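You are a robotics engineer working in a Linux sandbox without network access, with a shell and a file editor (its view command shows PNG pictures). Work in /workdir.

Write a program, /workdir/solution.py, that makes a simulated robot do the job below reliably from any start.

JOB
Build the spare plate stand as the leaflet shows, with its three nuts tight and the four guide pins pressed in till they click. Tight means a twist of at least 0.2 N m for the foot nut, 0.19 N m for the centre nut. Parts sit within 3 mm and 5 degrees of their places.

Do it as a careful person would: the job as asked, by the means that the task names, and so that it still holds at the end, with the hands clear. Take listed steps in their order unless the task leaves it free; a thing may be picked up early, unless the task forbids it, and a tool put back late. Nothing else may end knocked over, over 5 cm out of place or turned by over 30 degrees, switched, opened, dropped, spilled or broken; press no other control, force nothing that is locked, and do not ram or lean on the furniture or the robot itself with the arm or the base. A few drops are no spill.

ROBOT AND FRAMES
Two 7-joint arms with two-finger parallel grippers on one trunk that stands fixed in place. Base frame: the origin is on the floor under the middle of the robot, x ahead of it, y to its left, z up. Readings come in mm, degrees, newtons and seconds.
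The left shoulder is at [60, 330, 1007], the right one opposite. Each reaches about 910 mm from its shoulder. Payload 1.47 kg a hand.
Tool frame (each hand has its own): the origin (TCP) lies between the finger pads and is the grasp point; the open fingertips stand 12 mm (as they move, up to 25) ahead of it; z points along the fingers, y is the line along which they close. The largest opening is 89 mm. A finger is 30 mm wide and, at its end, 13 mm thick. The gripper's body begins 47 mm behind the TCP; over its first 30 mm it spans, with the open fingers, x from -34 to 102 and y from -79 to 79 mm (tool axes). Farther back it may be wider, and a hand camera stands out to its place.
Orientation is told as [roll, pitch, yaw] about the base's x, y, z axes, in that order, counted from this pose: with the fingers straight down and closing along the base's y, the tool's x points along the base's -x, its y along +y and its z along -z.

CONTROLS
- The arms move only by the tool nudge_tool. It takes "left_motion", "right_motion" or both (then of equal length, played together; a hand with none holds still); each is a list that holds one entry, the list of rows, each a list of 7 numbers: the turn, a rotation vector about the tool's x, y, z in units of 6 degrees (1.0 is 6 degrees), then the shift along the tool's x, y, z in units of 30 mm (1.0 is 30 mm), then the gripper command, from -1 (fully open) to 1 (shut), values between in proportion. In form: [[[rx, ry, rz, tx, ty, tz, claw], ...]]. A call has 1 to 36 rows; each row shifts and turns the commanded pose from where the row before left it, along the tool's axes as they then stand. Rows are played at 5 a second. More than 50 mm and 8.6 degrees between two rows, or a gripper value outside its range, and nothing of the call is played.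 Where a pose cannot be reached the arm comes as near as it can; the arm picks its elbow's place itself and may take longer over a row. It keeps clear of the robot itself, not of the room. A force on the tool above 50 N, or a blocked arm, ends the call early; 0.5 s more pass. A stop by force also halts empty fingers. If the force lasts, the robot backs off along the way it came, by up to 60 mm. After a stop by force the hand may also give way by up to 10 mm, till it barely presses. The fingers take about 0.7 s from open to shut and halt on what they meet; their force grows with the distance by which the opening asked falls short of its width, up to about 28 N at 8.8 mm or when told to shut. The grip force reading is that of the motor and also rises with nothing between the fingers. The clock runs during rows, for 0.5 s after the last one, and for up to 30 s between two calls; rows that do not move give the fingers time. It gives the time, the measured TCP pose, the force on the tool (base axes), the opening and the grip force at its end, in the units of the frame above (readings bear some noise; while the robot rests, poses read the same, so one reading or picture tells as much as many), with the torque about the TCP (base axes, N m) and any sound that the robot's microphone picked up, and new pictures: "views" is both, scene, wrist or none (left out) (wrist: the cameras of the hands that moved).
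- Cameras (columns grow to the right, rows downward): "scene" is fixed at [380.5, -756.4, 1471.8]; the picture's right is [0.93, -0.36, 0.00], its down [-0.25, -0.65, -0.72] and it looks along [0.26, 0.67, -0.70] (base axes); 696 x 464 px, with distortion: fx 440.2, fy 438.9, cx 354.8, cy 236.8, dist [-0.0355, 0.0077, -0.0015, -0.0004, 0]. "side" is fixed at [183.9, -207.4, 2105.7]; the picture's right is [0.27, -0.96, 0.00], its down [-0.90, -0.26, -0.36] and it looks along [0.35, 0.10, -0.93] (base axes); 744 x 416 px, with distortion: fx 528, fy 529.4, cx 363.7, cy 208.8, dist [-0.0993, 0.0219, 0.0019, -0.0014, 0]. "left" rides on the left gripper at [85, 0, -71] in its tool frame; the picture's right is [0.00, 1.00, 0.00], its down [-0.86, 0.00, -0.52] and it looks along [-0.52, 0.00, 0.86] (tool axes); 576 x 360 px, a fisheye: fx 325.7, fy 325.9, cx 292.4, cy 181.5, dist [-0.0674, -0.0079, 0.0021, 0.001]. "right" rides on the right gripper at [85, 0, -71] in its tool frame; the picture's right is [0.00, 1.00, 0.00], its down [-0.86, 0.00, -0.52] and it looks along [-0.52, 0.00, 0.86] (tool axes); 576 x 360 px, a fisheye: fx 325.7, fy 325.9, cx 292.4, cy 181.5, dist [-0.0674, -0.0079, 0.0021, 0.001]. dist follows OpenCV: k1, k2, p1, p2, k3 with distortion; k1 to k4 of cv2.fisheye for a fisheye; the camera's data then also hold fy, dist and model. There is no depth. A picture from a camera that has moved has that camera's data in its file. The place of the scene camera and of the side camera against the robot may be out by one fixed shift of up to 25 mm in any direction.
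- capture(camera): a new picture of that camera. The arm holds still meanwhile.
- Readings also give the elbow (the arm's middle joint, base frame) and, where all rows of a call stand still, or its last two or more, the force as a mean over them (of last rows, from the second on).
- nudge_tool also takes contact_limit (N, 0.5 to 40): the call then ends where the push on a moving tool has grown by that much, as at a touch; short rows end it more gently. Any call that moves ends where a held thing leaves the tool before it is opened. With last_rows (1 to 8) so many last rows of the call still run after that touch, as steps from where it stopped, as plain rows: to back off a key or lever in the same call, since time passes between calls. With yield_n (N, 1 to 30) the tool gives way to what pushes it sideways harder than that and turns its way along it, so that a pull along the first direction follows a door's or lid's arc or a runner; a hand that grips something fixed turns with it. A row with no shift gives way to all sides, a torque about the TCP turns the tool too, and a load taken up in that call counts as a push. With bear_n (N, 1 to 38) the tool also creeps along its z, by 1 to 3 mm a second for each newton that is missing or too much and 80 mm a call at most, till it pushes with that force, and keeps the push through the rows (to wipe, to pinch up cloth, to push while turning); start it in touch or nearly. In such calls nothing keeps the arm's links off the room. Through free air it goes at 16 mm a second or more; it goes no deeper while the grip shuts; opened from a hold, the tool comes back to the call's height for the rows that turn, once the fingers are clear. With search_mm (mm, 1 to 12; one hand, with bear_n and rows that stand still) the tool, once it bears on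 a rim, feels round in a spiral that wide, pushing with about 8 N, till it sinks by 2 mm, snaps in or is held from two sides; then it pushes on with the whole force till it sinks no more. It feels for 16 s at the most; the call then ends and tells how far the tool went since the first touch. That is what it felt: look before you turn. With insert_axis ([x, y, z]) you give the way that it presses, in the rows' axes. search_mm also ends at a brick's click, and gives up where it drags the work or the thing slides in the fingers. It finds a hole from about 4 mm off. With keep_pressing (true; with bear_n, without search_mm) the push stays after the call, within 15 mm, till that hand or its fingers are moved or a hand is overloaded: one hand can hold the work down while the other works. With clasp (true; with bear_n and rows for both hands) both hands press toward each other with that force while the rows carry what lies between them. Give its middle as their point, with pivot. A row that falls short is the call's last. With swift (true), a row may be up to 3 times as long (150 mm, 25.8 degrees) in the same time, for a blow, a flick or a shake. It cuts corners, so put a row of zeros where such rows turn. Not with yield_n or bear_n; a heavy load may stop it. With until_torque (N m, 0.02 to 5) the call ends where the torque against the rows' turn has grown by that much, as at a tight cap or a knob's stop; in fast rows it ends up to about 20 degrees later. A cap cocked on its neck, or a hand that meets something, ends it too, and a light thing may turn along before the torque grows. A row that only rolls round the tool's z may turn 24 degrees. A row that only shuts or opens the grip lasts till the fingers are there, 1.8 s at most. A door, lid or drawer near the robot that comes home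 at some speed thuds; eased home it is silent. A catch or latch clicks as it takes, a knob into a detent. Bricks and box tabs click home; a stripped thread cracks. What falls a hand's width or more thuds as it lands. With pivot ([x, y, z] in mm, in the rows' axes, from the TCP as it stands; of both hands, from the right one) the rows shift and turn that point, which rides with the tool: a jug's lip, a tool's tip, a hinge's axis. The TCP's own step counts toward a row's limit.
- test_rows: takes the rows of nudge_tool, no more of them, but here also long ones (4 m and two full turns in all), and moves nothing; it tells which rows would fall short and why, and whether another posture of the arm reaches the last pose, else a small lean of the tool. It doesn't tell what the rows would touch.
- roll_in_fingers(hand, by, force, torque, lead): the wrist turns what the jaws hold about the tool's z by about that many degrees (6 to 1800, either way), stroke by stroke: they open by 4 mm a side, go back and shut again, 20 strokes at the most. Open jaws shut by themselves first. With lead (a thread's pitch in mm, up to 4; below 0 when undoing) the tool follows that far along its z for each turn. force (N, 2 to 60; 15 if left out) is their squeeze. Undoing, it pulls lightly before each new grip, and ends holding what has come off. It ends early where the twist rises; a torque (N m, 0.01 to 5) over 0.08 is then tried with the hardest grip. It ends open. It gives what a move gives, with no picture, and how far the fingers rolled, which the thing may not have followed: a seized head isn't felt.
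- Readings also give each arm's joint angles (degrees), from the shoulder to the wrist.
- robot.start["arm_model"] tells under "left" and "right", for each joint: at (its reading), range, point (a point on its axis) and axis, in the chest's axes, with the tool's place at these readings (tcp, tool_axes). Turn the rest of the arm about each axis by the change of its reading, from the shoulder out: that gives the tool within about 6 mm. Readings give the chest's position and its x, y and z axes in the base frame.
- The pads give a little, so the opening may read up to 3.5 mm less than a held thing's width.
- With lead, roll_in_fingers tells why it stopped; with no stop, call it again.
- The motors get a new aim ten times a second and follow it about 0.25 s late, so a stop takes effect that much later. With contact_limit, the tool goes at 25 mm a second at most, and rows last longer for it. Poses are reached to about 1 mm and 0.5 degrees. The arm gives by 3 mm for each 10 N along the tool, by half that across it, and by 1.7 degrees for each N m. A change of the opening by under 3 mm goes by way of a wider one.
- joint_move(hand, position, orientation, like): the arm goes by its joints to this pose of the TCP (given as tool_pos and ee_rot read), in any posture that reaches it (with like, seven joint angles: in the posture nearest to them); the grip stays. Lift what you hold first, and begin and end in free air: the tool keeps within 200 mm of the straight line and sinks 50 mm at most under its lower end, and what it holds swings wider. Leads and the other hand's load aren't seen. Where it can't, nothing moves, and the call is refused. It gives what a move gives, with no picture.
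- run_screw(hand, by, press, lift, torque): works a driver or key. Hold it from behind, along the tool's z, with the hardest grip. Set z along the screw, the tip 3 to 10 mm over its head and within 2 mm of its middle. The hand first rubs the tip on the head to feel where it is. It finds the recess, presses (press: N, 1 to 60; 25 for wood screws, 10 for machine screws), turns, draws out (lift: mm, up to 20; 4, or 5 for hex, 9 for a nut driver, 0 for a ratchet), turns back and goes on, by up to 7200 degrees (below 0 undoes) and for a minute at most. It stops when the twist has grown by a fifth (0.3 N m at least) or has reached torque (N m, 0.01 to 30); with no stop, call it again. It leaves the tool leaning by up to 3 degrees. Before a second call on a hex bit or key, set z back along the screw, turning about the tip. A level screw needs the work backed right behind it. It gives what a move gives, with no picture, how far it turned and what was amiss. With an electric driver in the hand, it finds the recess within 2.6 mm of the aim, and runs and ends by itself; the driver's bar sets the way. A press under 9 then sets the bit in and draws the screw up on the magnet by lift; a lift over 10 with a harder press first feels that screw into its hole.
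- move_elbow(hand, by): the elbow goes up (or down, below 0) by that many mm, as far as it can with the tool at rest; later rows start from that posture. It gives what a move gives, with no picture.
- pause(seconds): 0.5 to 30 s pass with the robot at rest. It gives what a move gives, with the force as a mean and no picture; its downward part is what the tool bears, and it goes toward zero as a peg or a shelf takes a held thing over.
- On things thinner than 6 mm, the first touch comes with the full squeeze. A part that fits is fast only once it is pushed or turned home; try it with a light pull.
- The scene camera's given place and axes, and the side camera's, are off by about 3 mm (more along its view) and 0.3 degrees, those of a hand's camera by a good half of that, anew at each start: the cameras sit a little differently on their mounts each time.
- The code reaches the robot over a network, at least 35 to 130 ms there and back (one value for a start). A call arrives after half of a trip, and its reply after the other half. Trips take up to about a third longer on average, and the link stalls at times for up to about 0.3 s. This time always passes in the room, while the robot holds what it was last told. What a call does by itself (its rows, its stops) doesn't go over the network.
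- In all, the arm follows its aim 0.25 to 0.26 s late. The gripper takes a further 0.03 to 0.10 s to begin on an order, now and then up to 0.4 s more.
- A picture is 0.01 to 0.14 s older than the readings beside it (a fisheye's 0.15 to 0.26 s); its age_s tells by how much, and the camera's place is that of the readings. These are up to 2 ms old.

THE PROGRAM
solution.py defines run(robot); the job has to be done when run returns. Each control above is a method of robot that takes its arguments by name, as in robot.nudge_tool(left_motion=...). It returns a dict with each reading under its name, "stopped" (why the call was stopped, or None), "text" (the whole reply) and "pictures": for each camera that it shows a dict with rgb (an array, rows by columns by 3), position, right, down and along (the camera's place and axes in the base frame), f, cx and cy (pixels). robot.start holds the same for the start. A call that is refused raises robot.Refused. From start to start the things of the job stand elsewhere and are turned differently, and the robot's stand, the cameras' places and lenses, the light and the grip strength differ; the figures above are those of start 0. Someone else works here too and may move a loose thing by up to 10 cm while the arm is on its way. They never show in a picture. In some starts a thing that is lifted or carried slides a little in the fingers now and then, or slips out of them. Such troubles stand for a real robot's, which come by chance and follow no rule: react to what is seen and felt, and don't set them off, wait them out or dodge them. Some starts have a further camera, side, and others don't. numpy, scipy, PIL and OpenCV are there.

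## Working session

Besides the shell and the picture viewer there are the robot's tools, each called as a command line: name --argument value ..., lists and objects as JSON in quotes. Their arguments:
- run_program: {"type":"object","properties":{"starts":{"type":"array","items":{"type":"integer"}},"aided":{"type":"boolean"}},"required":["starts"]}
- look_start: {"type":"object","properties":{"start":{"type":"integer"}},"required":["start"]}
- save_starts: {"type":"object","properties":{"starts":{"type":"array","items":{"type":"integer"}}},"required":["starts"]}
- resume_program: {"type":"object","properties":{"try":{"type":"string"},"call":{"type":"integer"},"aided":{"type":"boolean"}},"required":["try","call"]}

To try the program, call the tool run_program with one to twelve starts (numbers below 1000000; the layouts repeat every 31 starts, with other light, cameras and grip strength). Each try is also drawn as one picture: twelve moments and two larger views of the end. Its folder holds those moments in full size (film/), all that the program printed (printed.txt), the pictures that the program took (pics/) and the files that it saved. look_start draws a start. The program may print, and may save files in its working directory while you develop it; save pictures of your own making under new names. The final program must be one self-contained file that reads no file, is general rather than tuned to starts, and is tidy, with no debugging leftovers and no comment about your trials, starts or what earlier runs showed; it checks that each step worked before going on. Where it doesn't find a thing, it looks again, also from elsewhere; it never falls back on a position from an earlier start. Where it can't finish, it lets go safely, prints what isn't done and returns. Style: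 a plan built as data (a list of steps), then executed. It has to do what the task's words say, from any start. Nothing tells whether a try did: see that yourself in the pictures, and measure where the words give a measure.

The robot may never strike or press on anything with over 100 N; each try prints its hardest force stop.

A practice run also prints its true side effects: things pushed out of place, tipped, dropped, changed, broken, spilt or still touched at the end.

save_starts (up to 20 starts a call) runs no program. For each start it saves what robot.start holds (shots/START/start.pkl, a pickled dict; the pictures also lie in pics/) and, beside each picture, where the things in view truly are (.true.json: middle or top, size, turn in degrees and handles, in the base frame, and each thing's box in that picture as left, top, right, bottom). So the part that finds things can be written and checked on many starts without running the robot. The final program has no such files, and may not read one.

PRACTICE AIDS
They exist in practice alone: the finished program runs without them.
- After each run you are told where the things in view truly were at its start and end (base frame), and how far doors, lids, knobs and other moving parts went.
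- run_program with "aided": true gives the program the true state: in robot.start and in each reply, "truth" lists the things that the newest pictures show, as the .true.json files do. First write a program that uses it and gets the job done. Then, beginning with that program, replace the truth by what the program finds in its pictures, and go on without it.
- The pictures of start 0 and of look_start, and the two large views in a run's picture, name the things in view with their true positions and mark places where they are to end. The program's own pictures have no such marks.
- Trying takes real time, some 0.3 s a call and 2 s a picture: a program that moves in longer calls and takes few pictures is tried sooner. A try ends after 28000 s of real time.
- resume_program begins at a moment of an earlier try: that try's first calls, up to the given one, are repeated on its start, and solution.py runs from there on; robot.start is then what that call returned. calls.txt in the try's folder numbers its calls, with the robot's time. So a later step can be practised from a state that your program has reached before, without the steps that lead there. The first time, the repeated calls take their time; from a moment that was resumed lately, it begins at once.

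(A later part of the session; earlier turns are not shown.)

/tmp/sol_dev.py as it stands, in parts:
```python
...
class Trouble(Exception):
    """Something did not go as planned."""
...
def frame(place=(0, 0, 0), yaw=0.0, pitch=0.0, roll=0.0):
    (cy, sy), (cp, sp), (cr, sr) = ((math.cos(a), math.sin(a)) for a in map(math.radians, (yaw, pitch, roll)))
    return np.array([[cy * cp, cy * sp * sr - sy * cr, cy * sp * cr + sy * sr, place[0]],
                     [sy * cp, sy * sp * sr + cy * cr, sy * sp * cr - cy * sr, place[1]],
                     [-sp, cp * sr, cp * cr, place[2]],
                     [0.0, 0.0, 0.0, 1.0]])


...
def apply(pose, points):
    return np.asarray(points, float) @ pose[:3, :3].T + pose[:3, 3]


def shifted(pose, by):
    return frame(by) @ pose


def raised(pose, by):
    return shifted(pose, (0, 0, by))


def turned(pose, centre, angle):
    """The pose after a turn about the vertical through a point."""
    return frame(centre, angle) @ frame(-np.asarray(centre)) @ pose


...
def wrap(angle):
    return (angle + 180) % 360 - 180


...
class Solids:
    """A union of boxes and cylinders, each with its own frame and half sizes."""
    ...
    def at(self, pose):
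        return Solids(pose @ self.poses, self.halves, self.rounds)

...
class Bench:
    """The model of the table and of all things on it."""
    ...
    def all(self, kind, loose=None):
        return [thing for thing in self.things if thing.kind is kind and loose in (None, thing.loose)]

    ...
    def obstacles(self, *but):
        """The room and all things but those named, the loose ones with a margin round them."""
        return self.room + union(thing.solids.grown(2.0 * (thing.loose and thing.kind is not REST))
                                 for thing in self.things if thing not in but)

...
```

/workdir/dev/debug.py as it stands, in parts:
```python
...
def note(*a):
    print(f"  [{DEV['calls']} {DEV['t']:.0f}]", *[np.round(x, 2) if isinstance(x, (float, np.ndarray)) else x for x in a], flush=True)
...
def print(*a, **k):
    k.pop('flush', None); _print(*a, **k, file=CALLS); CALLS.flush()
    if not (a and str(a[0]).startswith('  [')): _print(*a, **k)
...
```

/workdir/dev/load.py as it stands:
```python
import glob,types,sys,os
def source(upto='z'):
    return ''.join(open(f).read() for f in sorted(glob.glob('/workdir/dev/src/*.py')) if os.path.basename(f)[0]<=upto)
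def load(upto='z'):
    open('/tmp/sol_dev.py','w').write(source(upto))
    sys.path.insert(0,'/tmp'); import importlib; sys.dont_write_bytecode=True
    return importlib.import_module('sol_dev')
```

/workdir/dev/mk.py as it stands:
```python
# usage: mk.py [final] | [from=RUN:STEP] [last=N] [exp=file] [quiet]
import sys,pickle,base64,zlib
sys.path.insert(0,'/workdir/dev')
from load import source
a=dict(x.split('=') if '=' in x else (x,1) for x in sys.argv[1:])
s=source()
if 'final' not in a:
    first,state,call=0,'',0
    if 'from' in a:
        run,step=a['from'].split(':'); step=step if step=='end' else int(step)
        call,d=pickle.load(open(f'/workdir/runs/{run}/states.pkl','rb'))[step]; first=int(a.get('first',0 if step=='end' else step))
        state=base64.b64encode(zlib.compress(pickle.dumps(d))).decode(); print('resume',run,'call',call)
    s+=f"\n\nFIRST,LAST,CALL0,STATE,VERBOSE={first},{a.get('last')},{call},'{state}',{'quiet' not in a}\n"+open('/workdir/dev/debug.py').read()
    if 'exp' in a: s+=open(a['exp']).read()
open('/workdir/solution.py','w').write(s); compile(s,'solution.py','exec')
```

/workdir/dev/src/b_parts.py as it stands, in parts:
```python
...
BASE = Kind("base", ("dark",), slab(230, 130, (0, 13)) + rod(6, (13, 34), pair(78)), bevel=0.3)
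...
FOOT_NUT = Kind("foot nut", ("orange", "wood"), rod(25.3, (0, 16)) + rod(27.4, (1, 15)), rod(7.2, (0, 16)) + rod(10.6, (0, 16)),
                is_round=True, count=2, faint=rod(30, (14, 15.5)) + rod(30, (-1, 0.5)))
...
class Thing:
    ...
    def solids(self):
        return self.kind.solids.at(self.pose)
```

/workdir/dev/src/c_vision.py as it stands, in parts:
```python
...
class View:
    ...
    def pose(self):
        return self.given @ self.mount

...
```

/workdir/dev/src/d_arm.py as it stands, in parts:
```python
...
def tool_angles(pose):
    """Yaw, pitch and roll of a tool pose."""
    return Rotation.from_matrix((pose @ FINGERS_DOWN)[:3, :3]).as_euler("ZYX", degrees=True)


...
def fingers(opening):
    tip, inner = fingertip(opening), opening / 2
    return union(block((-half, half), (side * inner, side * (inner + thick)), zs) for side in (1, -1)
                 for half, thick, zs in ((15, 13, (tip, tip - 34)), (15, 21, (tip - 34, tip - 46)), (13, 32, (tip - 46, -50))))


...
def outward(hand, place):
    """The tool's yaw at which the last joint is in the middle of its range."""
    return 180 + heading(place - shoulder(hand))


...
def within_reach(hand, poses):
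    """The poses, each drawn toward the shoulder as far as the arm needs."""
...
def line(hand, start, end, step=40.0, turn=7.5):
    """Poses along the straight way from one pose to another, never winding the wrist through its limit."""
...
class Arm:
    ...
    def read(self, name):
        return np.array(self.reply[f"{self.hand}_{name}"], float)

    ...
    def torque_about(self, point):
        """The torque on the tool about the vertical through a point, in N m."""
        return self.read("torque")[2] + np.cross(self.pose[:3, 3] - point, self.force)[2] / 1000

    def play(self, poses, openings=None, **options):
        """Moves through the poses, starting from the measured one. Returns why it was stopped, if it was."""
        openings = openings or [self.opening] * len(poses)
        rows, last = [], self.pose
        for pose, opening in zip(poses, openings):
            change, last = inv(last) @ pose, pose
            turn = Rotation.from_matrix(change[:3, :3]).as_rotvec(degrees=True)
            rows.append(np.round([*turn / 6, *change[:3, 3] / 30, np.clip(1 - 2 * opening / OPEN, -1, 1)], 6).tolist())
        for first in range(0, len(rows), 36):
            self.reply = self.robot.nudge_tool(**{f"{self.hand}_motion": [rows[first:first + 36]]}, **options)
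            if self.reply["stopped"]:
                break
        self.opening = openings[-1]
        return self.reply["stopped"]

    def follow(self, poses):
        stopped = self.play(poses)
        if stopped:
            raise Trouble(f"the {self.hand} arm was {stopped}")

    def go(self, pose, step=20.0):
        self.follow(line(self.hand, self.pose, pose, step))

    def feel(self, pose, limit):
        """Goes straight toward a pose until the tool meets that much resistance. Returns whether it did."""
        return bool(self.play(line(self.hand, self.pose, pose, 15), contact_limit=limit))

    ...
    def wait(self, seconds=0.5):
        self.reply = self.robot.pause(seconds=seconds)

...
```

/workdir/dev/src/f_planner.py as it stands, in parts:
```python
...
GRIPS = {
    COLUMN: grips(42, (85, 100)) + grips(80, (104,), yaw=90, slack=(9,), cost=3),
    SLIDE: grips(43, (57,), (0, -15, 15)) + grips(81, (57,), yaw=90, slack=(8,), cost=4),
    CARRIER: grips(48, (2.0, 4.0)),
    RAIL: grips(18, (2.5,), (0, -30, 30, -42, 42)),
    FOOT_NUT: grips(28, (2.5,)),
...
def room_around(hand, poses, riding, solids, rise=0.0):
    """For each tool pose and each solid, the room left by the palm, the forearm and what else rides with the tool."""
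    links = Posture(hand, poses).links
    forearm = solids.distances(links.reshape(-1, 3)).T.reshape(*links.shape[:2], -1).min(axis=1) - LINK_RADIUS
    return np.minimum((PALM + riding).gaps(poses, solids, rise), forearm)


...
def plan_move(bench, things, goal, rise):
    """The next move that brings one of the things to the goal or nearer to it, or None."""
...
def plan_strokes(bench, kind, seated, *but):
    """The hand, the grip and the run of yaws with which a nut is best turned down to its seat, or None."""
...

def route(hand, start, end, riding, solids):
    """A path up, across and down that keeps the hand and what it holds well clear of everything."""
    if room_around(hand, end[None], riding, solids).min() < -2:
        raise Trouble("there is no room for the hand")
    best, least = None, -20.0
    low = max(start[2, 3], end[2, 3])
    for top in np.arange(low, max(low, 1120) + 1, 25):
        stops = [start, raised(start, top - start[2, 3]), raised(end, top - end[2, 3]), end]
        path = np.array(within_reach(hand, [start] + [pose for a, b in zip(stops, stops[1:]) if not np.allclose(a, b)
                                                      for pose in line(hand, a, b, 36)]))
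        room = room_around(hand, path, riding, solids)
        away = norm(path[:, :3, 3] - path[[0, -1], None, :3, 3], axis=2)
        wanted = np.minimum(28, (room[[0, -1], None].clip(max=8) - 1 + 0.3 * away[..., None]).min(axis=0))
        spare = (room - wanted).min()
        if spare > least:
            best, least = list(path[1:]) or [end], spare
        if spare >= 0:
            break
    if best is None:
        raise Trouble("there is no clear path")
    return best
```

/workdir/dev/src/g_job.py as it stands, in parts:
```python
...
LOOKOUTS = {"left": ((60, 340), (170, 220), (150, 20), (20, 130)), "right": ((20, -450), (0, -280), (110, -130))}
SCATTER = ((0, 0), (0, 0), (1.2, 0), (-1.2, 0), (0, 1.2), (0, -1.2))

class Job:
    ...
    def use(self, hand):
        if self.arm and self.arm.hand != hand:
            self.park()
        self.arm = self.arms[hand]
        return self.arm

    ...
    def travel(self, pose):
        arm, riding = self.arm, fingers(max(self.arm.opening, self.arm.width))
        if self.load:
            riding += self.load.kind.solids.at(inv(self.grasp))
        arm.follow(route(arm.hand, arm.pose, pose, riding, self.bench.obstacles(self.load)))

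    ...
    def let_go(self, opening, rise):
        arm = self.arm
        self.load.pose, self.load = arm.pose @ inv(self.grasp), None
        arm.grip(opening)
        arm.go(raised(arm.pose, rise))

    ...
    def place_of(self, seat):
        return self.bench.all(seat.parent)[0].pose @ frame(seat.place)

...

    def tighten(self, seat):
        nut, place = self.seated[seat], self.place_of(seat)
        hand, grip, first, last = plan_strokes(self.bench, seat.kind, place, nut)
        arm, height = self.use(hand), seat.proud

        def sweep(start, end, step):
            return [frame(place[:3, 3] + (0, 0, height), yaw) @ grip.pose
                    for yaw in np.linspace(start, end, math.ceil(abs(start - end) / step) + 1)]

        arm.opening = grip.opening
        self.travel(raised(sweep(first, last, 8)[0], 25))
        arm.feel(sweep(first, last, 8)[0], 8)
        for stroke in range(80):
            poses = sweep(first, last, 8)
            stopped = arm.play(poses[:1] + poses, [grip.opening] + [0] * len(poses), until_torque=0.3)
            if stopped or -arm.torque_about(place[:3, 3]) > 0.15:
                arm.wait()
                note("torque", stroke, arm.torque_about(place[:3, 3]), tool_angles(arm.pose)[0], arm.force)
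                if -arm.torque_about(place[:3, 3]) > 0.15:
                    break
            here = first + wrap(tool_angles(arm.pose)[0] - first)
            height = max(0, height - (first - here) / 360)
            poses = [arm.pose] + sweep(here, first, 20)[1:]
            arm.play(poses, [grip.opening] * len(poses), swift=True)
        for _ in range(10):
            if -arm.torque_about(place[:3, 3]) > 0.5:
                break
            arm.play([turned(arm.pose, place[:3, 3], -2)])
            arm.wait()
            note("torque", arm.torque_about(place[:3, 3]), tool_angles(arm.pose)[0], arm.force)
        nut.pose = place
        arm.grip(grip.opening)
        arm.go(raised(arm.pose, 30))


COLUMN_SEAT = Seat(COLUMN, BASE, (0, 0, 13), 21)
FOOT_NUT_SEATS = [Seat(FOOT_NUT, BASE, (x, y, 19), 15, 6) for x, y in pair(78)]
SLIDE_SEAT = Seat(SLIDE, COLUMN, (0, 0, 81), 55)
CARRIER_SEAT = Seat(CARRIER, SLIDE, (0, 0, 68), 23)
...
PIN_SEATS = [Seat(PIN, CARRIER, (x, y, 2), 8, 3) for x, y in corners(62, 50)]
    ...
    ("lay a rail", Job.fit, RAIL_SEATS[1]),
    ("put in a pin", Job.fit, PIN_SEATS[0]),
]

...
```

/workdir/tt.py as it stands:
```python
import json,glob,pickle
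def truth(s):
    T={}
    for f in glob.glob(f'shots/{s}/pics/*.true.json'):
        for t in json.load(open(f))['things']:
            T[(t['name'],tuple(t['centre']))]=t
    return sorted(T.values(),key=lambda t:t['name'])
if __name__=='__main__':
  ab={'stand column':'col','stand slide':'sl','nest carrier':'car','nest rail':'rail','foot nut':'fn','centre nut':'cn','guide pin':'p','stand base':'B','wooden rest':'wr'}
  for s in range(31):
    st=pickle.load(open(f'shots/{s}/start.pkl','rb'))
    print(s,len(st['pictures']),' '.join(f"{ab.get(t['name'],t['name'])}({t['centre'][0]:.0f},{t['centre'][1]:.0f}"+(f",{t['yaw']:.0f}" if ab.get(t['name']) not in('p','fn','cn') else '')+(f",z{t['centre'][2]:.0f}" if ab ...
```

View /workdir/runs/014_start15/film.png

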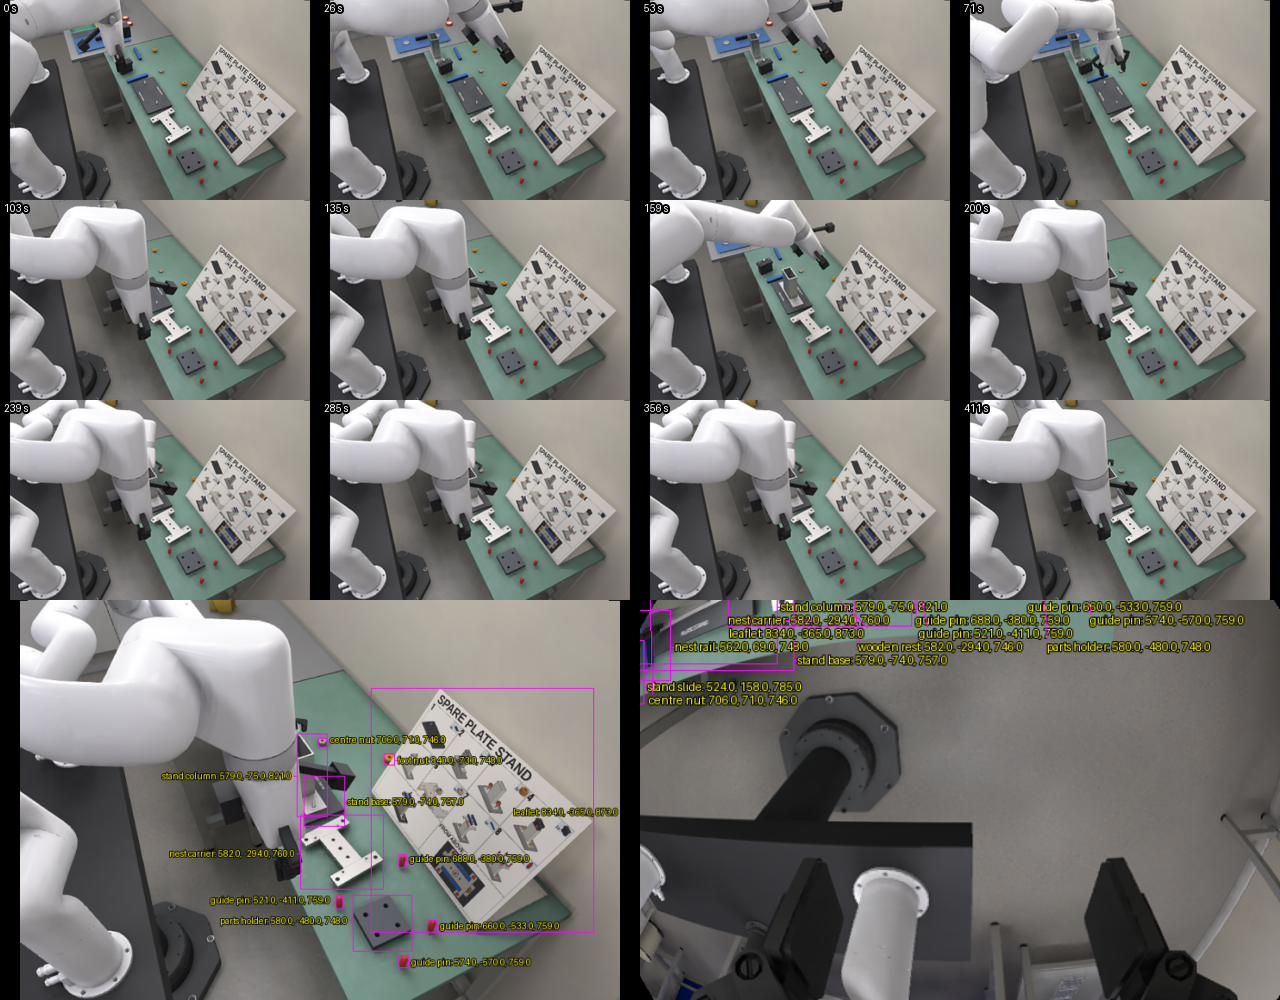

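```bash
cd /workdir && cat dev/x1.py | head -30; cat > dev/x2.py <<'EOF'

def EXPERIMENT(robot):
    job = Job(robot); arm = job.use('right'); arm.reply = robot.pause(seconds=0.5)
    place = job.place_of(FOOT_NUT_SEATS[0]); c = place[:3, 3]
    grip = [g for g in GRIPS[FOOT_NUT] if abs(tool_angles(g.pose)[1] + 25) < 1 and g.opening > 39][0]
    def nut():
        r = robot.capture(camera='right')
        t = [t for t in r['truth'] if t['name'] == 'foot nut' and norm(np.array(t['centre'][:2]) - c[:2]) < 10]
        return (t[0]['centre'], t[0]['yaw']) if t else None
    def P(yaw, h=0): return frame(c + (0, 0, h), yaw) @ grip.pose
    note('start', nut())
    for stroke in range(3):
        arm.opening = 40
        arm.follow([P(y, 0.5) for y in np.linspace(tool_angles(arm.pose)[0], -60, 10)])
        arm.go(P(-60, 0.5))
        arm.grip(0)
        note('gripped', nut(), arm.torque_about(c))
        for yaw in np.arange(-66, -125, -6):
            arm.go(turned(arm.pose, c, -6))
            t0 = arm.torque_about(c); y0 = tool_angles(arm.pose)[0]
            arm.wait(); t1 = arm.torque_about(c)
            note(stroke, y0, 'T', t0, t1, nut(), arm.force)
        arm.grip(40)
        note('opened', nut())
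EOF
python dev/mk.py from=014_start14:4 exp=dev/x2.py quiet
```

```text
def EXPERIMENT(robot):
    job=Job(robot); arm=job.use('left'); out=[]
    job.travel(tool((520,200,980),170,-10))
    def step(row,n=1):
        r=robot.nudge_tool(left_motion=[[row+[-1]]+[[0,0,0,0,0,0,-1]]*(n-1)]); arm.reply=r
        c=robot.capture(camera='left')['pictures']['left'] if False else None
        out.append((row,r['left_tool_pos'],r['left_ee_rot'],r['left_joint angles']))
    for ax,d,n in ((3,0.25/30,14),(4,0.25/30,14),(5,0.25/30,10),(2,0.1/6,10)):
        for sg in (1,-1):
            for i in range(n):
                row=[0]*6; row[ax]=sg*d; step(row)
    for k in range(3):
        for sg in (1,-1):
            for i in range(4):
                row=[0]*6; row[5]=sg*4/30; step(row)
    for i in range(4): step([0]*6)
    pickle.dump(out,open('steps.pkl','wb'))
    b=job.bench
    def around(thing,hand,z,views):
        for yaw,pitch,d in views:
            job.use(hand); p=camera_pose(thing.place+(0,0,z),d,yaw,pitch); job.travel(p); job.arm.look()
    near=lambda k:min(b.all(k),key=lambda t:t.place[0])
    V=((180,20,175),(100,-5,165),(250,-15,165),(200,-30,160))
    around(near(FOOT_NUT),'left',8,V); around(near(CENTRE_NUT),'left',6,V)
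    # show the undersides to the other camera
    for kind in (RAIL,CENTRE_NUT,FOOT_NUT,SLIDE):
        t=near(kind); home=t.pose.copy(); m=plan_carry(b,t,[t.pose],HOVER); 
        if m.hand!='left': continue
        if not job.approach(m): job.search(); continue
        job.take(m); job.arm.go(raised(job.arm.pose,25),12)
resume 014_start14 call 98
```

resume_program --try "014_start14" --call 162 --aided true

```text
start 14: the program ran to its end; ended at 401 s after 110 calls; force stops 0; side effects: none; picture: runs/015_start14/film.png
truly, at the start (base frame, mm): stand column middle [734.0, 87.0, 808.0], turned -4.0 degrees; stand slide middle [574.0, 202.0, 785.0], turned 108.0 degrees; nest carrier middle [495.0, -324.0, 760.0], turned -85.0 degrees; nest rail middle [431.0, 143.0, 748.0], turned 106.0 degrees; nest rail middle [678.0, 340.0, 748.0], turned -2.0 degrees; foot nut middle [599.0, -306.0, 748.0], turned 14.0 degrees; foot nut middle [791.0, 197.0, 748.0], turned -79.0 degrees; centre nut middle [523.0, 102.0, 746.0], turned -154.0 degrees; guide pin middle [456.0, -539.0, 759.0], turned -127.0 degrees; guide pin middle [608.0, -468.0, 759.0], turned 89.0 degrees; guide pin middle [439.0, -199.0, 759.0], turned 62.0 degrees; guide pin middle [612.0, -378.0, 759.0], turned -98.0 degrees; stand base middle [530.0, -75.0, 757.0], turned -90.0 degrees; wooden rest middle [495.0, -324.0, 746.0], turned -85.0 degrees; parts holder middle [530.0, -480.0, 748.0], turned -90.0 degrees; leaflet middle [784.0, -365.0, 873.0], turned -90.0 degrees
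truly, at the end (base frame, mm): stand column middle [530.0, -75.0, 821.0], turned -90.0 degrees; stand slide middle [574.0, 202.0, 785.0], turned 108.0 degrees; nest carrier middle [495.0, -324.0, 760.0], turned -85.0 degrees; nest rail middle [431.0, 143.0, 748.0], turned 106.0 degrees; nest rail middle [678.0, 340.0, 748.0], turned -2.0 degrees; foot nut middle [529.0, 3.0, 767.0], turned 54.0 degrees; foot nut middle [791.0, 197.0, 748.0], turned -79.0 degrees; centre nut middle [523.0, 102.0, 746.0], turned -154.0 degrees; guide pin middle [456.0, -539.0, 759.0], turned -127.0 degrees; guide pin middle [608.0, -468.0, 759.0], turned 89.0 degrees; guide pin middle [439.0, -199.0, 759.0], turned 62.0 degrees; guide pin middle [612.0, -378.0, 759.0], turned -98.0 degrees; stand base middle [530.0, -75.0, 757.0], turned -90.0 degrees; wooden rest middle [495.0, -324.0, 746.0], turned -85.0 degrees; tin lid middle [430.0, 538.0, 757.0], turned -90.0 degrees; leaflet middle [784.0, -365.0, 873.0], turned -90.0 degrees
END call 208 t 401 real 229 cpu 2
```

```bash
cd /workdir && grep "^  \[" runs/015_start14/trace.txt | cut -c1-150
```

```text
  [100 324] start ([529.0, 3.0, 767.0], 80.0)
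  [104 329] gripped ([529.0, 3.0, 767.0], 80.0) -0.02
  [107 331] 0 -65.9 T 0.06 0.11 ([529.0, 3.0, 767.0], 74.0) [-2.4 -1.   0.1]
  [110 334] 0 -71.8 T 0.22 0.16 ([529.0, 3.0, 767.0], 68.0) [-1.5  2.1 -1.8]
  [113 336] 0 -77.4 T 0.34 0.21 ([529.0, 3.0, 767.0], 62.0) [-4.2  0.  -1.5]
  [116 338] 0 -83.4 T 0.24 0.26 ([529.0, 3.0, 767.0], 60.0) [-3.7 -2.2 -0.7]
  [119 339] 0 -89.5 T 0.23 0.17 ([529.0, 3.0, 767.0], 60.0) [-3.8 -2.3  0. ]
  [122 341] 0 -95.6 T 0.16 0.11 ([529.0, 3.0, 767.0], 60.0) [-4.9 -2.9  0.1]
  [125 343] 0 -102.0 T 0.1 0.04 ([529.0, 3.0, 767.0], 60.0) [-4.4 -1.6 -0.5]
  [128 345] 0 -107.2 T 0.31 0.15 ([529.0, 3.0, 767.0], 59.0) [-2.5 -0.1 -0.3]
  [131 347] 0 -113.5 T 0.36 0.21 ([529.0, 3.0, 767.0], 57.0) [-3.1 -1.3 -0.1]
  [134 350] 0 -119.7 T 0.12 0.16 ([529.0, 3.0, 767.0], 57.0) [0.4 2.5 1.8]
  [136 351] opened ([529.0, 3.0, 767.0], 57.0)
  [140 355] gripped ([529.0, 3.0, 767.0], 57.0) -0.0
  [143 357] 1 -65.5 T 0.22 0.16 ([529.0, 3.0, 767.0], 57.0) [-0.1 -1.4  1.6]
  [146 359] 1 -71.8 T 0.11 0.05 ([529.0, 3.0, 767.0], 57.0) [0.9 0.7 0.4]
  [149 361] 1 -77.8 T 0.3 -0.04 ([529.0, 3.0, 767.0], 57.0) [-0.4  0.5  0.1]
  [152 363] 1 -83.2 T 0.37 0.19 ([529.0, 3.0, 767.0], 56.0) [-0.4  0.2  1.7]
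  [155 365] 1 -89.8 T 0.25 0.2 ([529.0, 3.0, 767.0], 56.0) [-0.9 -0.4 -0.3]
  [158 366] 1 -95.9 T 0.19 0.04 ([529.0, 3.0, 767.0], 56.0) [ 0.1 -0.3  1.4]
  [161 368] 1 -101.8 T 0.08 -0.16 ([529.0, 3.0, 767.0], 56.0) [0.  0.1 0.3]
  [164 370] 1 -107.9 T 0.17 -0.03 ([529.0, 3.0, 767.0], 56.0) [1.1 1.  2.6]
  [167 372] 1 -113.3 T 0.34 0.3 ([529.0, 3.0, 767.0], 55.0) [-0.2 -0.6  3.3]
  [170 374] 1 -119.7 T 0.27 0.19 ([529.0, 3.0, 767.0], 55.0) [-0.6 -0.7  3.1]
  [172 376] opened ([529.0, 3.0, 767.0], 55.0)
  [176 380] gripped ([529.0, 3.0, 767.0], 55.0) 0.1
  [179 382] 2 -65.4 T 0.21 0.19 ([529.0, 3.0, 767.0], 55.0) [-5.3 -5.3  3.2]
  [182 384] 2 -71.8 T 0.11 -0.15 ([529.0, 3.0, 767.0], 55.0) [-1.1 -2.   1. ]
  [185 386] 2 -77.8 T -0.03 0.05 ([529.0, 3.0, 767.0], 55.0) [-4.  -2.3  2.3]
  [188 388] 2 -83.2 T 0.34 0.09 ([529.0, 3.0, 767.0], 55.0) [-2.5 -2.7  2.5]
  [191 390] 2 -89.5 T 0.27 0.18 ([529.0, 3.0, 767.0], 55.0) [-4.4 -3.5  3.5]
  [194 392] 2 -95.6 T 0.23 -0.01 ([529.0, 3.0, 767.0], 55.0) [-4.  -1.3  1.5]
  [197 393] 2 -101.5 T 0.16 -0.08 ([529.0, 3.0, 767.0], 55.0) [-1.7 -0.1  0.2]
  [200 395] 2 -107.8 T 0.07 0.01 ([529.0, 3.0, 767.0], 55.0) [-3.5  0.1  2.2]
  [203 397] 2 -113.0 T 0.31 0.32 ([529.0, 3.0, 767.0], 55.0) [-3.4  0.5  0.6]
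  [206 399] 2 -119.4 T 0.3 0.21 ([529.0, 3.0, 767.0], 54.0) [-3.5  2.5 -0.1]
  [208 401] opened ([529.0, 3.0, 767.0], 54.0)
```

```bash
cd /workdir && cat dev/pt.py dev/load.py; cat /tmp/p1.py; grep -c crack runs/014_start14/trace.txt; python - <<'EOF'
import json,glob,collections
c=collections.defaultdict(list)
for f in glob.glob('/workdir/shots/*/**/*.true.json',recursive=True):
    d=json.load(open(f)); d=d if isinstance(d,list) else d.get('things',d)
    for t in d: c[t['name']].append((f.split('/')[3],t.get('centre'),t.get('size')))
for n,v in c.items():
    print(n,len({x[0] for x in v}),v[0])
for n in c:
    if n in('tin lid',): print(sorted({(int(a),tuple(b)) for a,b,s in c[n]}))
EOF
```

```text
import sys; sys.path.insert(0,'/workdir/dev'); sys.path.insert(0,'/workdir')
from load import load; load(globals().get('UPTO','z'))
from sol_dev import *
import time,os
os.chdir('/workdir')
from tt import truth
np.set_printoptions(precision=1,suppress=True,linewidth=170)
names={'stand base':BASE,'stand column':COLUMN,'stand slide':SLIDE,'nest carrier':CARRIER,'nest rail':RAIL,'foot nut':FOOT_NUT,'centre nut':CENTRE_NUT,'guide pin':PIN,'parts holder':HOLDER,'wooden rest':REST,'leaflet':LEAFLET}
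def bench_of(s):
    b=Bench(); tr=truth(s); B=[t for t in tr if t['name']=='stand base'][0]['centre']
    if not any(t['name']=='leaflet' for t in tr): tr.append(dict(name='leaflet',centre=[B[0]+254,B[1]-290,0],foot_top_z=[740],yaw=-90))
    if not any(t['name']=='parts holder' for t in tr): tr.append(dict(name='parts holder',centre=[B[0],B[1]-405,0],foot_top_z=[740],yaw=-90))
    for t in tr:
        if t['name'] in names:
            k=names[t['name']]; z=t['centre'][2]-8.5 if k is CARRIER else 740
            b.things.append(Thing(k,frame(t['centre'][:2]+[z],0 if k.is_round else t['yaw']),k not in(BASE,LEAFLET)))
    b.xs=(B[0]-130,B[0]+370); b.ys=(B[1]-580,B[1]+480)
    b.room+=block((b.xs[1],b.xs[1]+200),(-1500,1500),(0,2000)); b.things.append(Thing(LEAFLET_BOARD,b.all(LEAFLET)[0].pose,False))
    return b
import glob,types,sys,os
def source(upto='z'):
    return ''.join(open(f).read() for f in sorted(glob.glob('/workdir/dev/src/*.py')) if os.path.basename(f)[0]<=upto)
def load(upto='z'):
    open('/tmp/sol_dev.py','w').write(source(upto))
    sys.path.insert(0,'/tmp'); import importlib; sys.dont_write_bytecode=True
    return importlib.import_module('sol_dev')
UPTO='f'; exec(open('/workdir/dev/pt.py').read())
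SE=[(COLUMN,(0,0,13),21),(FOOT_NUT,(78,0,25),9),(FOOT_NUT,(-78,0,25),9),(SLIDE,(0,0,94),55),(CARRIER,(0,0,162),23),(CENTRE_NUT,(0,0,176),9),(RAIL,(0,31.5,172),7),(RAIL,(0,-31.5,172),7)]+[(PIN,(x,y,166),9) for x,y in corners(62,50)]
for s in map(int,sys.argv[1:]):
    b=bench_of(s); B=b.all(BASE)[0].pose; t0=time.time(); out=''
    for k,o,e in SE:
        goal=B@frame(o); out+=f' {k.name[:3]}:'
        if k is FOOT_NUT and o[0]>0:
            sl=b.all(SLIDE)[0]
            def arc(*but):
                return min((st[2]-st[3] if st else 0) for st in (plan_strokes(b,k,B@frame((x,0,19)),*but) for x in (78,-78)))
            a0,a1=arc(),arc(sl)
            if a0<50 and a1>a0:
                m=plan_staging(b,sl,lambda:arc()>=min(a1,50),rod(220,(0,50),pair(178)).at(B)); out+=f'(SL {a0:.0f}>{a1:.0f} '+(str(m.goal[:2,3]-B[:2,3]) if m else 'NONE')+')'
                if m: sl.pose=m.goal
        for it in range(4):
            m=plan_move(b,b.all(k,True),goal,e+20)
            if not m: t=b.all(k,True)[0]; out+='NONE'; break
            t=m.thing; pit=tool_angles(m.grip.pose)[1]
            if m.purpose!='fit' or abs(pit)>33 or m.cost>8: out+=f'{m.hand[0]}{pit:.0f}'+('x' if m.grip.width>75 else '')+f'/{m.cost:.0f}'
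            if m.purpose=='fit': break
            out+='>'+m.purpose+str(m.goal[:2,3])+'>'
            t.pose=m.goal if m.purpose=='stage' else t.pose@frame(yaw=wrap(2*tool_angles(m.grip.pose)[0])/2)
        t.pose=goal@frame((0,0,-6 if k is FOOT_NUT else -4 if k is CENTRE_NUT else -3 if k is PIN else 0)); t.loose=False
        if 'nut' in k.name:
            st=plan_strokes(b,k,t.pose,t); out+='[NONE]' if not st else f'[{st[0][0]}{tool_angles(st[1].pose)[1]:.0f} {st[2]-st[3]:.0f}]'
    print(s,out,f'{time.time()-t0:.0f}s',flush=True)
0
stand column 31 ('3', [754.0, 321.0, 808.0], [190.0, 56.0, 136.0])
stand slide 31 ('3', [778.0, 118.0, 785.0], [81.0, 43.0, 91.0])
nest carrier 31 ('3', [620.0, -215.0, 760.0], [154.0, 120.0, 17.0])
nest rail 31 ('3', [562.0, 378.0, 748.0], [122.0, 18.0, 16.0])
foot nut 31 ('3', [532.0, -7.0, 748.0], [28.0, 28.0, 16.0])
centre nut 31 ('3', [617.0, 229.0, 746.0], [26.0, 26.0, 13.0])
guide pin 31 ('3', [733.0, -94.0, 759.0], [14.0, 14.0, 39.0])
wooden rest 31 ('3', [620.0, -215.0, 746.0], [122.0, 76.0, 12.0])
stand base 31 ('3', [630.0, 25.0, 757.0], [230.0, 130.0, 34.0])
parts holder 23 ('3', [630.0, -380.0, 748.0], [84.0, 84.0, 17.0])
leaflet 17 ('23', [763.0, -275.0, 873.0], [420.0, 193.0, 265.0])
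tin lid 6 ('26', [530.0, 488.0, 757.0], [182.0, 354.0, 34.0])
steriliser tin 1 ('11', [380.0, 852.0, 758.0], [182.0, 354.0, 36.0])
[(4, (530.0, 588.0, 757.0)), (11, (380.0, 638.0, 757.0)), (16, (480.0, 488.0, 757.0)), (20, (430.0, 538.0, 757.0)), (24, (530.0, 588.0, 757.0)), (26, (530.0, 488.0, 757.0))]
```

View /workdir/start0/pics/000_scene.png

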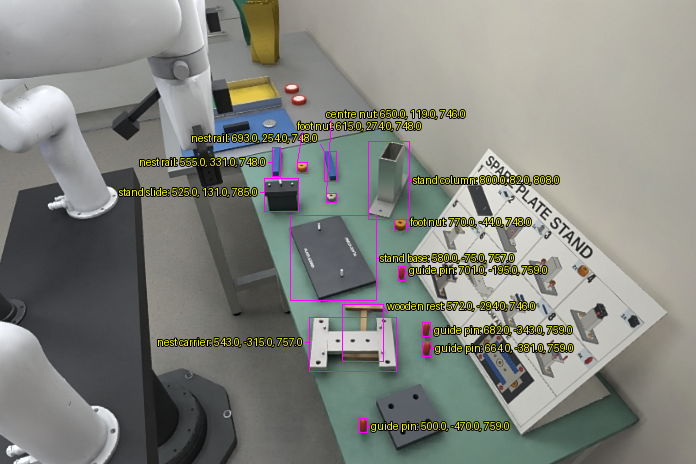

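```bash
cd /workdir && cat > dev/off.py <<'EOF'
import sys,pickle,time,os; sys.path.insert(0,'/workdir/dev')
from load import source
exec(source())
np.set_printoptions(precision=1,suppress=True,linewidth=190)
KINDS={k.name:k for k in list(globals().values()) if isinstance(k,Kind)}
def six(P): return np.r_[P[:3,3],Rotation.from_matrix(P[:3,:3]).as_euler('xyz',degrees=True)]
def state(run,step):
    d=pickle.load(open(f'/workdir/runs/{run}/states.pkl','rb'))[step][1]; b=Bench()
    b.things=[Thing(KINDS[n],p,l) for n,p,l in d['things']]; b.room=Solids(*d['room']); b.xs,b.ys=d['xs'],d['ys']; return b
EOF
cat > /tmp/r1.py <<'EOF'
exec(open('/workdir/dev/off.py').read())
b=state('014_start14','end'); print(b.xs,b.ys)
nut=b.all(FOOT_NUT,True)[0]; print(six(nut.pose)); nut.pose=frame((813.5,274.7,740))
m=plan_move(b,[nut],b.all(BASE)[0].pose@frame((-78,0,19)),35) if norm((b.all(BASE)[0].pose@frame((-78,0,19)))[:2,3]-(530,-152))<5 else plan_move(b,[nut],b.all(BASE)[0].pose@frame((78,0,19)),35)
s=raised(nut.pose@m.held,25); e=raised(m.goal,37)@m.held
print(m.hand,s[:3,3],tool_angles(s),e[:3,3],tool_angles(e),outward('left',s[:3,3]),outward('left',e[:3,3]))
sol=b.obstacles(nut); riding=fingers(28)+FOOT_NUT.solids.at(inv(m.held))
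for top in (900,1000,1100):
    stops=[s,raised(s,top-s[2,3]),raised(e,top-e[2,3]),e]
    path=np.array(within_reach('left',[s]+[p for a,c in zip(stops,stops[1:]) for p in line('left',a,c,36)]))
    room=room_around('left',path,riding,sol)
    print(top,[(int(r.min()),int(r.argmin())) for r in room])
print(sol.poses[:,:3,3][[0,1]],len(sol.poses))
EOF
OMP_NUM_THREADS=1 python /tmp/r1.py
```

```text
(np.float64(406.0), np.float64(900.0)) (np.float64(-624.0), np.float64(404.0))
[813.1 274.8 740.4   0.    0.5  -0.2]
left [811.  277.2 796.4] [-45. -25.  -0.] [ 528.3 -155.8  827.4] [ 59.9 -25.   -0. ] 175.98012465424296 133.94819100686595
900 [(25, 0), (30, 1), (30, 1), (30, 1), (30, 1), (31, 1), (31, 1), (35, 1), (40, 1), (42, 1), (41, 1), (44, 1), (47, 1), (51, 1), (56, 1), (61, 1), (67, 1), (69, 17), (70, 17), (72, 20), (74, 20), (68, 8), (53, 8), (39, 8), (47, 8), (36, 8), (24, 8), (19, 8), (12, 8), (3, 8), (-6, 8), (-17, 8), (-20, 8), (-20, 8), (-20, 8), (-20, 8), (-19, 8), (-11, 8), (-1, 8), (2, 8), (4, 8), (6, 8)]
1000 [(25, 0), (30, 1), (30, 1), (30, 1), (30, 1), (30, 1), (30, 1), (30, 1), (33, 1), (36, 1), (46, 1), (56, 1), (65, 1), (68, 1), (71, 1), (75, 1), (79, 1), (84, 1), (89, 1), (95, 1), (102, 1), (109, 1), (117, 1), (125, 1), (129, 8), (120, 8), (112, 8), (104, 8), (97, 8), (91, 8), (86, 8), (82, 8), (80, 8), (74, 8), (70, 8), (67, 8), (67, 8), (67, 8), (67, 8), (67, 8), (67, 8), (67, 8), (35, 8), (11, 8), (0, 8), (3, 8), (6, 8)]
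1100 [(25, 0), (30, 1), (30, 1), (30, 1), (30, 1), (30, 1), (30, 1), (38, 1), (37, 1), (53, 1), (61, 1), (70, 1), (79, 1), (89, 1), (100, 1), (110, 1), (113, 1), (117, 1), (121, 1), (126, 1), (131, 1), (137, 1), (143, 1), (150, 1), (157, 1), (165, 1), (173, 1), (182, 1), (191, 1), (201, 1), (203, 8), (198, 8), (194, 8), (190, 8), (187, 8), (184, 8), (182, 8), (178, 8), (175, 8), (173, 8), (171, 8), (171, 8), (171, 8), (171, 8), (171, 8), (135, 8), (99, 8), (65, 8), (33, 8), (11, 8), (0, 8), (3, 8), (6, 8)]
[[ 850.    0.  690.]
 [1000.    0. 1000.]] 40
```

```bash
cd /workdir && python - <<'EOF'
import re
def sub(f,a,b):
    s=open(f).read(); assert s.count(a)==1,(f,a,s.count(a)); open(f,'w').write(s.replace(a,b))
f='dev/src/f_planner.py'
s=open(f).read()
s=s[:s.index('def route(')]+'''def paths(hand, start, end):
    """Ways up, across and down: low ones first, then with slanting legs, then bent toward the robot."""
    low = max(start[2, 3], end[2, 3])
    for pull, top, slant in itertools.product((0, 120), np.arange(low, max(low, 1120) + 1, 30), (0, 1)):
        ends = [shifted(pose, (*(-slant * min(top - pose[2, 3], 120) * pose[:2, 2]), top - pose[2, 3])) for pose in (start, end)]
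        stops = [start, ends[0], *(shifted(pose, (-pull, 0, 0)) for pose in ends), ends[1], end]
        yield np.array(within_reach(hand, [start] + [pose for a, b in zip(stops, stops[1:]) if not np.allclose(a, b)
                                                     for pose in line(hand, a, b, 36)]))


def route(hand, start, end, riding, solids):
    """A path that keeps the hand and what it holds well clear of everything."""
    ends = room_around(hand, np.array([start, end]), riding, solids)
    if ends[1].min() < -2:
        raise Trouble("there is no room for the hand")
    best, most = None, -np.inf
    for path in paths(hand, start, end):
        room = room_around(hand, path, riding, solids)
        away = norm(path[:, :3, 3] - path[[0, -1], None, :3, 3], axis=2)
        needed, wanted = (np.minimum(cap, (ends[:, None].clip(max=near) - 1 + gain * away[..., None]).min(axis=0))
                          for cap, near, gain in ((6, 3, 0.02), (28, 8, 0.25)))
        spare = (room - wanted).min()
        if (room >= needed).all() and spare > most + 2:
            best, most = list(path[1:]) or [end], spare
        if most >= -2:
            break
    if best is None:
        raise Trouble("there is no clear path")
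    return best
'''
open(f,'w').write(s)
f='dev/src/g_job.py'
s=open(f).read()
a=s.index('    def tighten'); b=s.index('\n\nCOLUMN_SEAT')
s=s[:a]+'''    def tighten(self, seat):
        """Turns a nut down stroke by stroke. Once it resists, goes on in small steps until the twist reads high enough."""
        nut, place = self.seated[seat], self.place_of(seat)
        hand, grip, first, last = plan_strokes(self.bench, seat.kind, place, nut)
        arm, axis = self.use(hand), place[:3, 3]

        def sweep(start, end, step):
            return [frame(axis + (0, 0, STROKE_LIFT), yaw) @ grip.pose
                    for yaw in np.linspace(start, end, math.ceil(abs(start - end) / step) + 1)]

        stroke = sweep(first, last, 8)
        arm.opening = grip.opening
        self.travel(raised(stroke[0], 25))
        arm.feel(stroke[0], 8)
        turns, resists, firm = 0.0, False, 0
        while firm < 3:
            if turns > seat.proud + 4:
                raise Trouble(f"the {seat.kind.name} does not get tight")
            if resists:
                arm.grip(0)
                twists = []
                for pose in sweep(first, last, 5)[1:13]:
                    arm.go(pose)
                    twists.append(arm.torque_about(axis))
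                note("twists", np.array(twists))
                firm, resists = firm + sum(twist > TIGHT for twist in twists), max(twists) > 0.15
            else:
                resists = arm.play(stroke[:1] + stroke, [grip.opening] + [0] * len(stroke), until_torque=0.22)
                resists = resists or arm.torque_about(axis) > 0.12 or turns > seat.proud + 1
            here = first + wrap(tool_angles(arm.pose)[0] - first)
            turns += max(first - here, 10) / 360
            back = [arm.pose] + sweep(here, first, 8)[1:] * (firm < 3)
            arm.play(back, [grip.opening] * len(back))
        nut.pose = place
        arm.go(raised(arm.pose, 30))
'''+s[b:]
s=s.replace('''SCATTER = (''','''STROKE_LIFT, TIGHT = 3.0, 0.24
SCATTER = (''')
s=s.replace('''        self.load.pose, self.load = arm.pose @ inv(self.grasp), None
        arm.grip(opening)
        arm.go(raised(arm.pose, rise))''','''        thing, self.load = self.load, None
        thing.pose = arm.pose @ inv(self.grasp)
        arm.grip(opening)
        top = apply(thing.pose, thing.kind.skin)[:, 2].max()
        arm.go(raised(arm.pose, max(rise, top + 38 - arm.pose[2, 3])))''')
s=s.replace('''    ("put in a pin", Job.fit, PIN_SEATS[0]),
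''','''    ("put in a pin", Job.fit, PIN_SEATS[0]),
''')
open(f,'w').write(s)
sub('dev/src/d_arm.py','''        rows, last = [], self.pose
        for pose, opening in zip(poses, openings):''','''        rows, last = [], self.pose
        lead = line(self.hand, last, poses[0], 45, 8.2)[:-1]
        for pose, opening in zip(lead + list(poses), openings[:1] * len(lead) + openings):''')
EOF
cat >> /tmp/r1.py <<'EOF'
t=time.time(); p=route('left',s,e,riding,sol); print(time.time()-t,len(p),[int(q[2,3]) for q in p],room_around('left',np.array(p),riding,sol).min(axis=1))
EOF
OMP_NUM_THREADS=1 python /tmp/r1.py | tail -3; python dev/mk.py from=014_start14:5 quiet
```

```text
 [1000.    0. 1000.]] 40
0.16539621353149414 44 [826, 856, 886, 917, 947, 947, 947, 947, 947, 947, 947, 947, 947, 947, 947, 947, 947, 947, 947, 947, 947, 947, 947, 947, 947, 947, 947, 947, 947, 947, 947, 947, 947, 947, 947, 947, 947, 947, 947, 947, 917, 887, 857, 827] [ 38.1  30.2  37.4  44.5  51.7  56.8  61.5  66.1  70.4  74.7  76.8  72.7  68.9  65.3  62.5  67.4  72.9  79.1  86.2  94.  102.7  95.5  81.5  68.5  56.6  46.3  37.9  31.6  32.3  27.   27.
  27.   27.   27.   27.   27.   27.   27.   33.7  46.6  30.   20.8  11.5   6.2]
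resume 014_start14 call 285
```

resume_program --try "014_start14" --call 285 --aided true

```text
start 14: the program ran to its end; ended at 672 s after 54 calls; force stops 1, the hardest at 50 N; side effects: ps knob is still touched; picture: runs/016_start14/film.png
truly, at the start (base frame, mm): stand column middle [734.0, 87.0, 808.0], turned -4.0 degrees; stand slide middle [574.0, 202.0, 785.0], turned 108.0 degrees; nest carrier middle [495.0, -324.0, 760.0], turned -85.0 degrees; nest rail middle [431.0, 143.0, 748.0], turned 106.0 degrees; nest rail middle [678.0, 340.0, 748.0], turned -2.0 degrees; foot nut middle [599.0, -306.0, 748.0], turned 14.0 degrees; foot nut middle [791.0, 197.0, 748.0], turned -79.0 degrees; centre nut middle [523.0, 102.0, 746.0], turned -154.0 degrees; guide pin middle [456.0, -539.0, 759.0], turned -127.0 degrees; guide pin middle [608.0, -468.0, 759.0], turned 89.0 degrees; guide pin middle [439.0, -199.0, 759.0], turned 62.0 degrees; guide pin middle [612.0, -378.0, 759.0], turned -98.0 degrees; stand base middle [530.0, -75.0, 757.0], turned -90.0 degrees; wooden rest middle [495.0, -324.0, 746.0], turned -85.0 degrees; parts holder middle [530.0, -480.0, 748.0], turned -90.0 degrees; leaflet middle [784.0, -365.0, 873.0], turned -90.0 degrees
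truly, at the end (base frame, mm): stand column middle [546.0, -68.0, 821.0], turned -97.0 degrees; stand slide middle [574.0, 202.0, 785.0], turned 108.0 degrees; nest carrier middle [495.0, -324.0, 760.0], turned -85.0 degrees; nest rail middle [431.0, 143.0, 748.0], turned 106.0 degrees; nest rail middle [678.0, 340.0, 748.0], turned -2.0 degrees; foot nut middle [556.0, 9.0, 767.0], turned 44.0 degrees; foot nut middle [530.0, -155.0, 782.0], turned 18.0 degrees; centre nut middle [523.0, 102.0, 746.0], turned -154.0 degrees; guide pin middle [456.0, -539.0, 759.0], turned -127.0 degrees; guide pin middle [608.0, -468.0, 759.0], turned 89.0 degrees; guide pin middle [439.0, -199.0, 759.0], turned 62.0 degrees; guide pin middle [612.0, -378.0, 759.0], turned -98.0 degrees; stand base middle [546.0, -68.0, 757.0], turned -97.0 degrees; wooden rest middle [495.0, -324.0, 746.0], turned -85.0 degrees; leaflet middle [784.0, -365.0, 873.0], turned -90.0 degrees; parts holder middle [530.0, -480.0, 748.0], turned -90.0 degrees
put on a foot nut: there is no clear path
put on a foot nut: the foot nut does not go into its place
e: the foot nut does not go into its place

During handling of the above exception, another exception occurred:

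Traceback (most recent call last):
  File "solution.py", line 1392, in run
    (EXPERIMENT if 'EXPERIMENT' in globals() else _run)(Spy(robot))
    ~~~~~~~~~~~~~~~~~~~~~~~~~~~~~~~~~~~~~~~~~~~~~~~~~~~^^^^^^^^^^^^
  File "solution.py", line 1292, in run
    job.recover()
    ~~~~~~~~~~~^^
  File "solution.py", line 1201, in recover
    raise RuntimeError("holding")
RuntimeError: holding

END call 339 t 672 real 100 cpu 8
```

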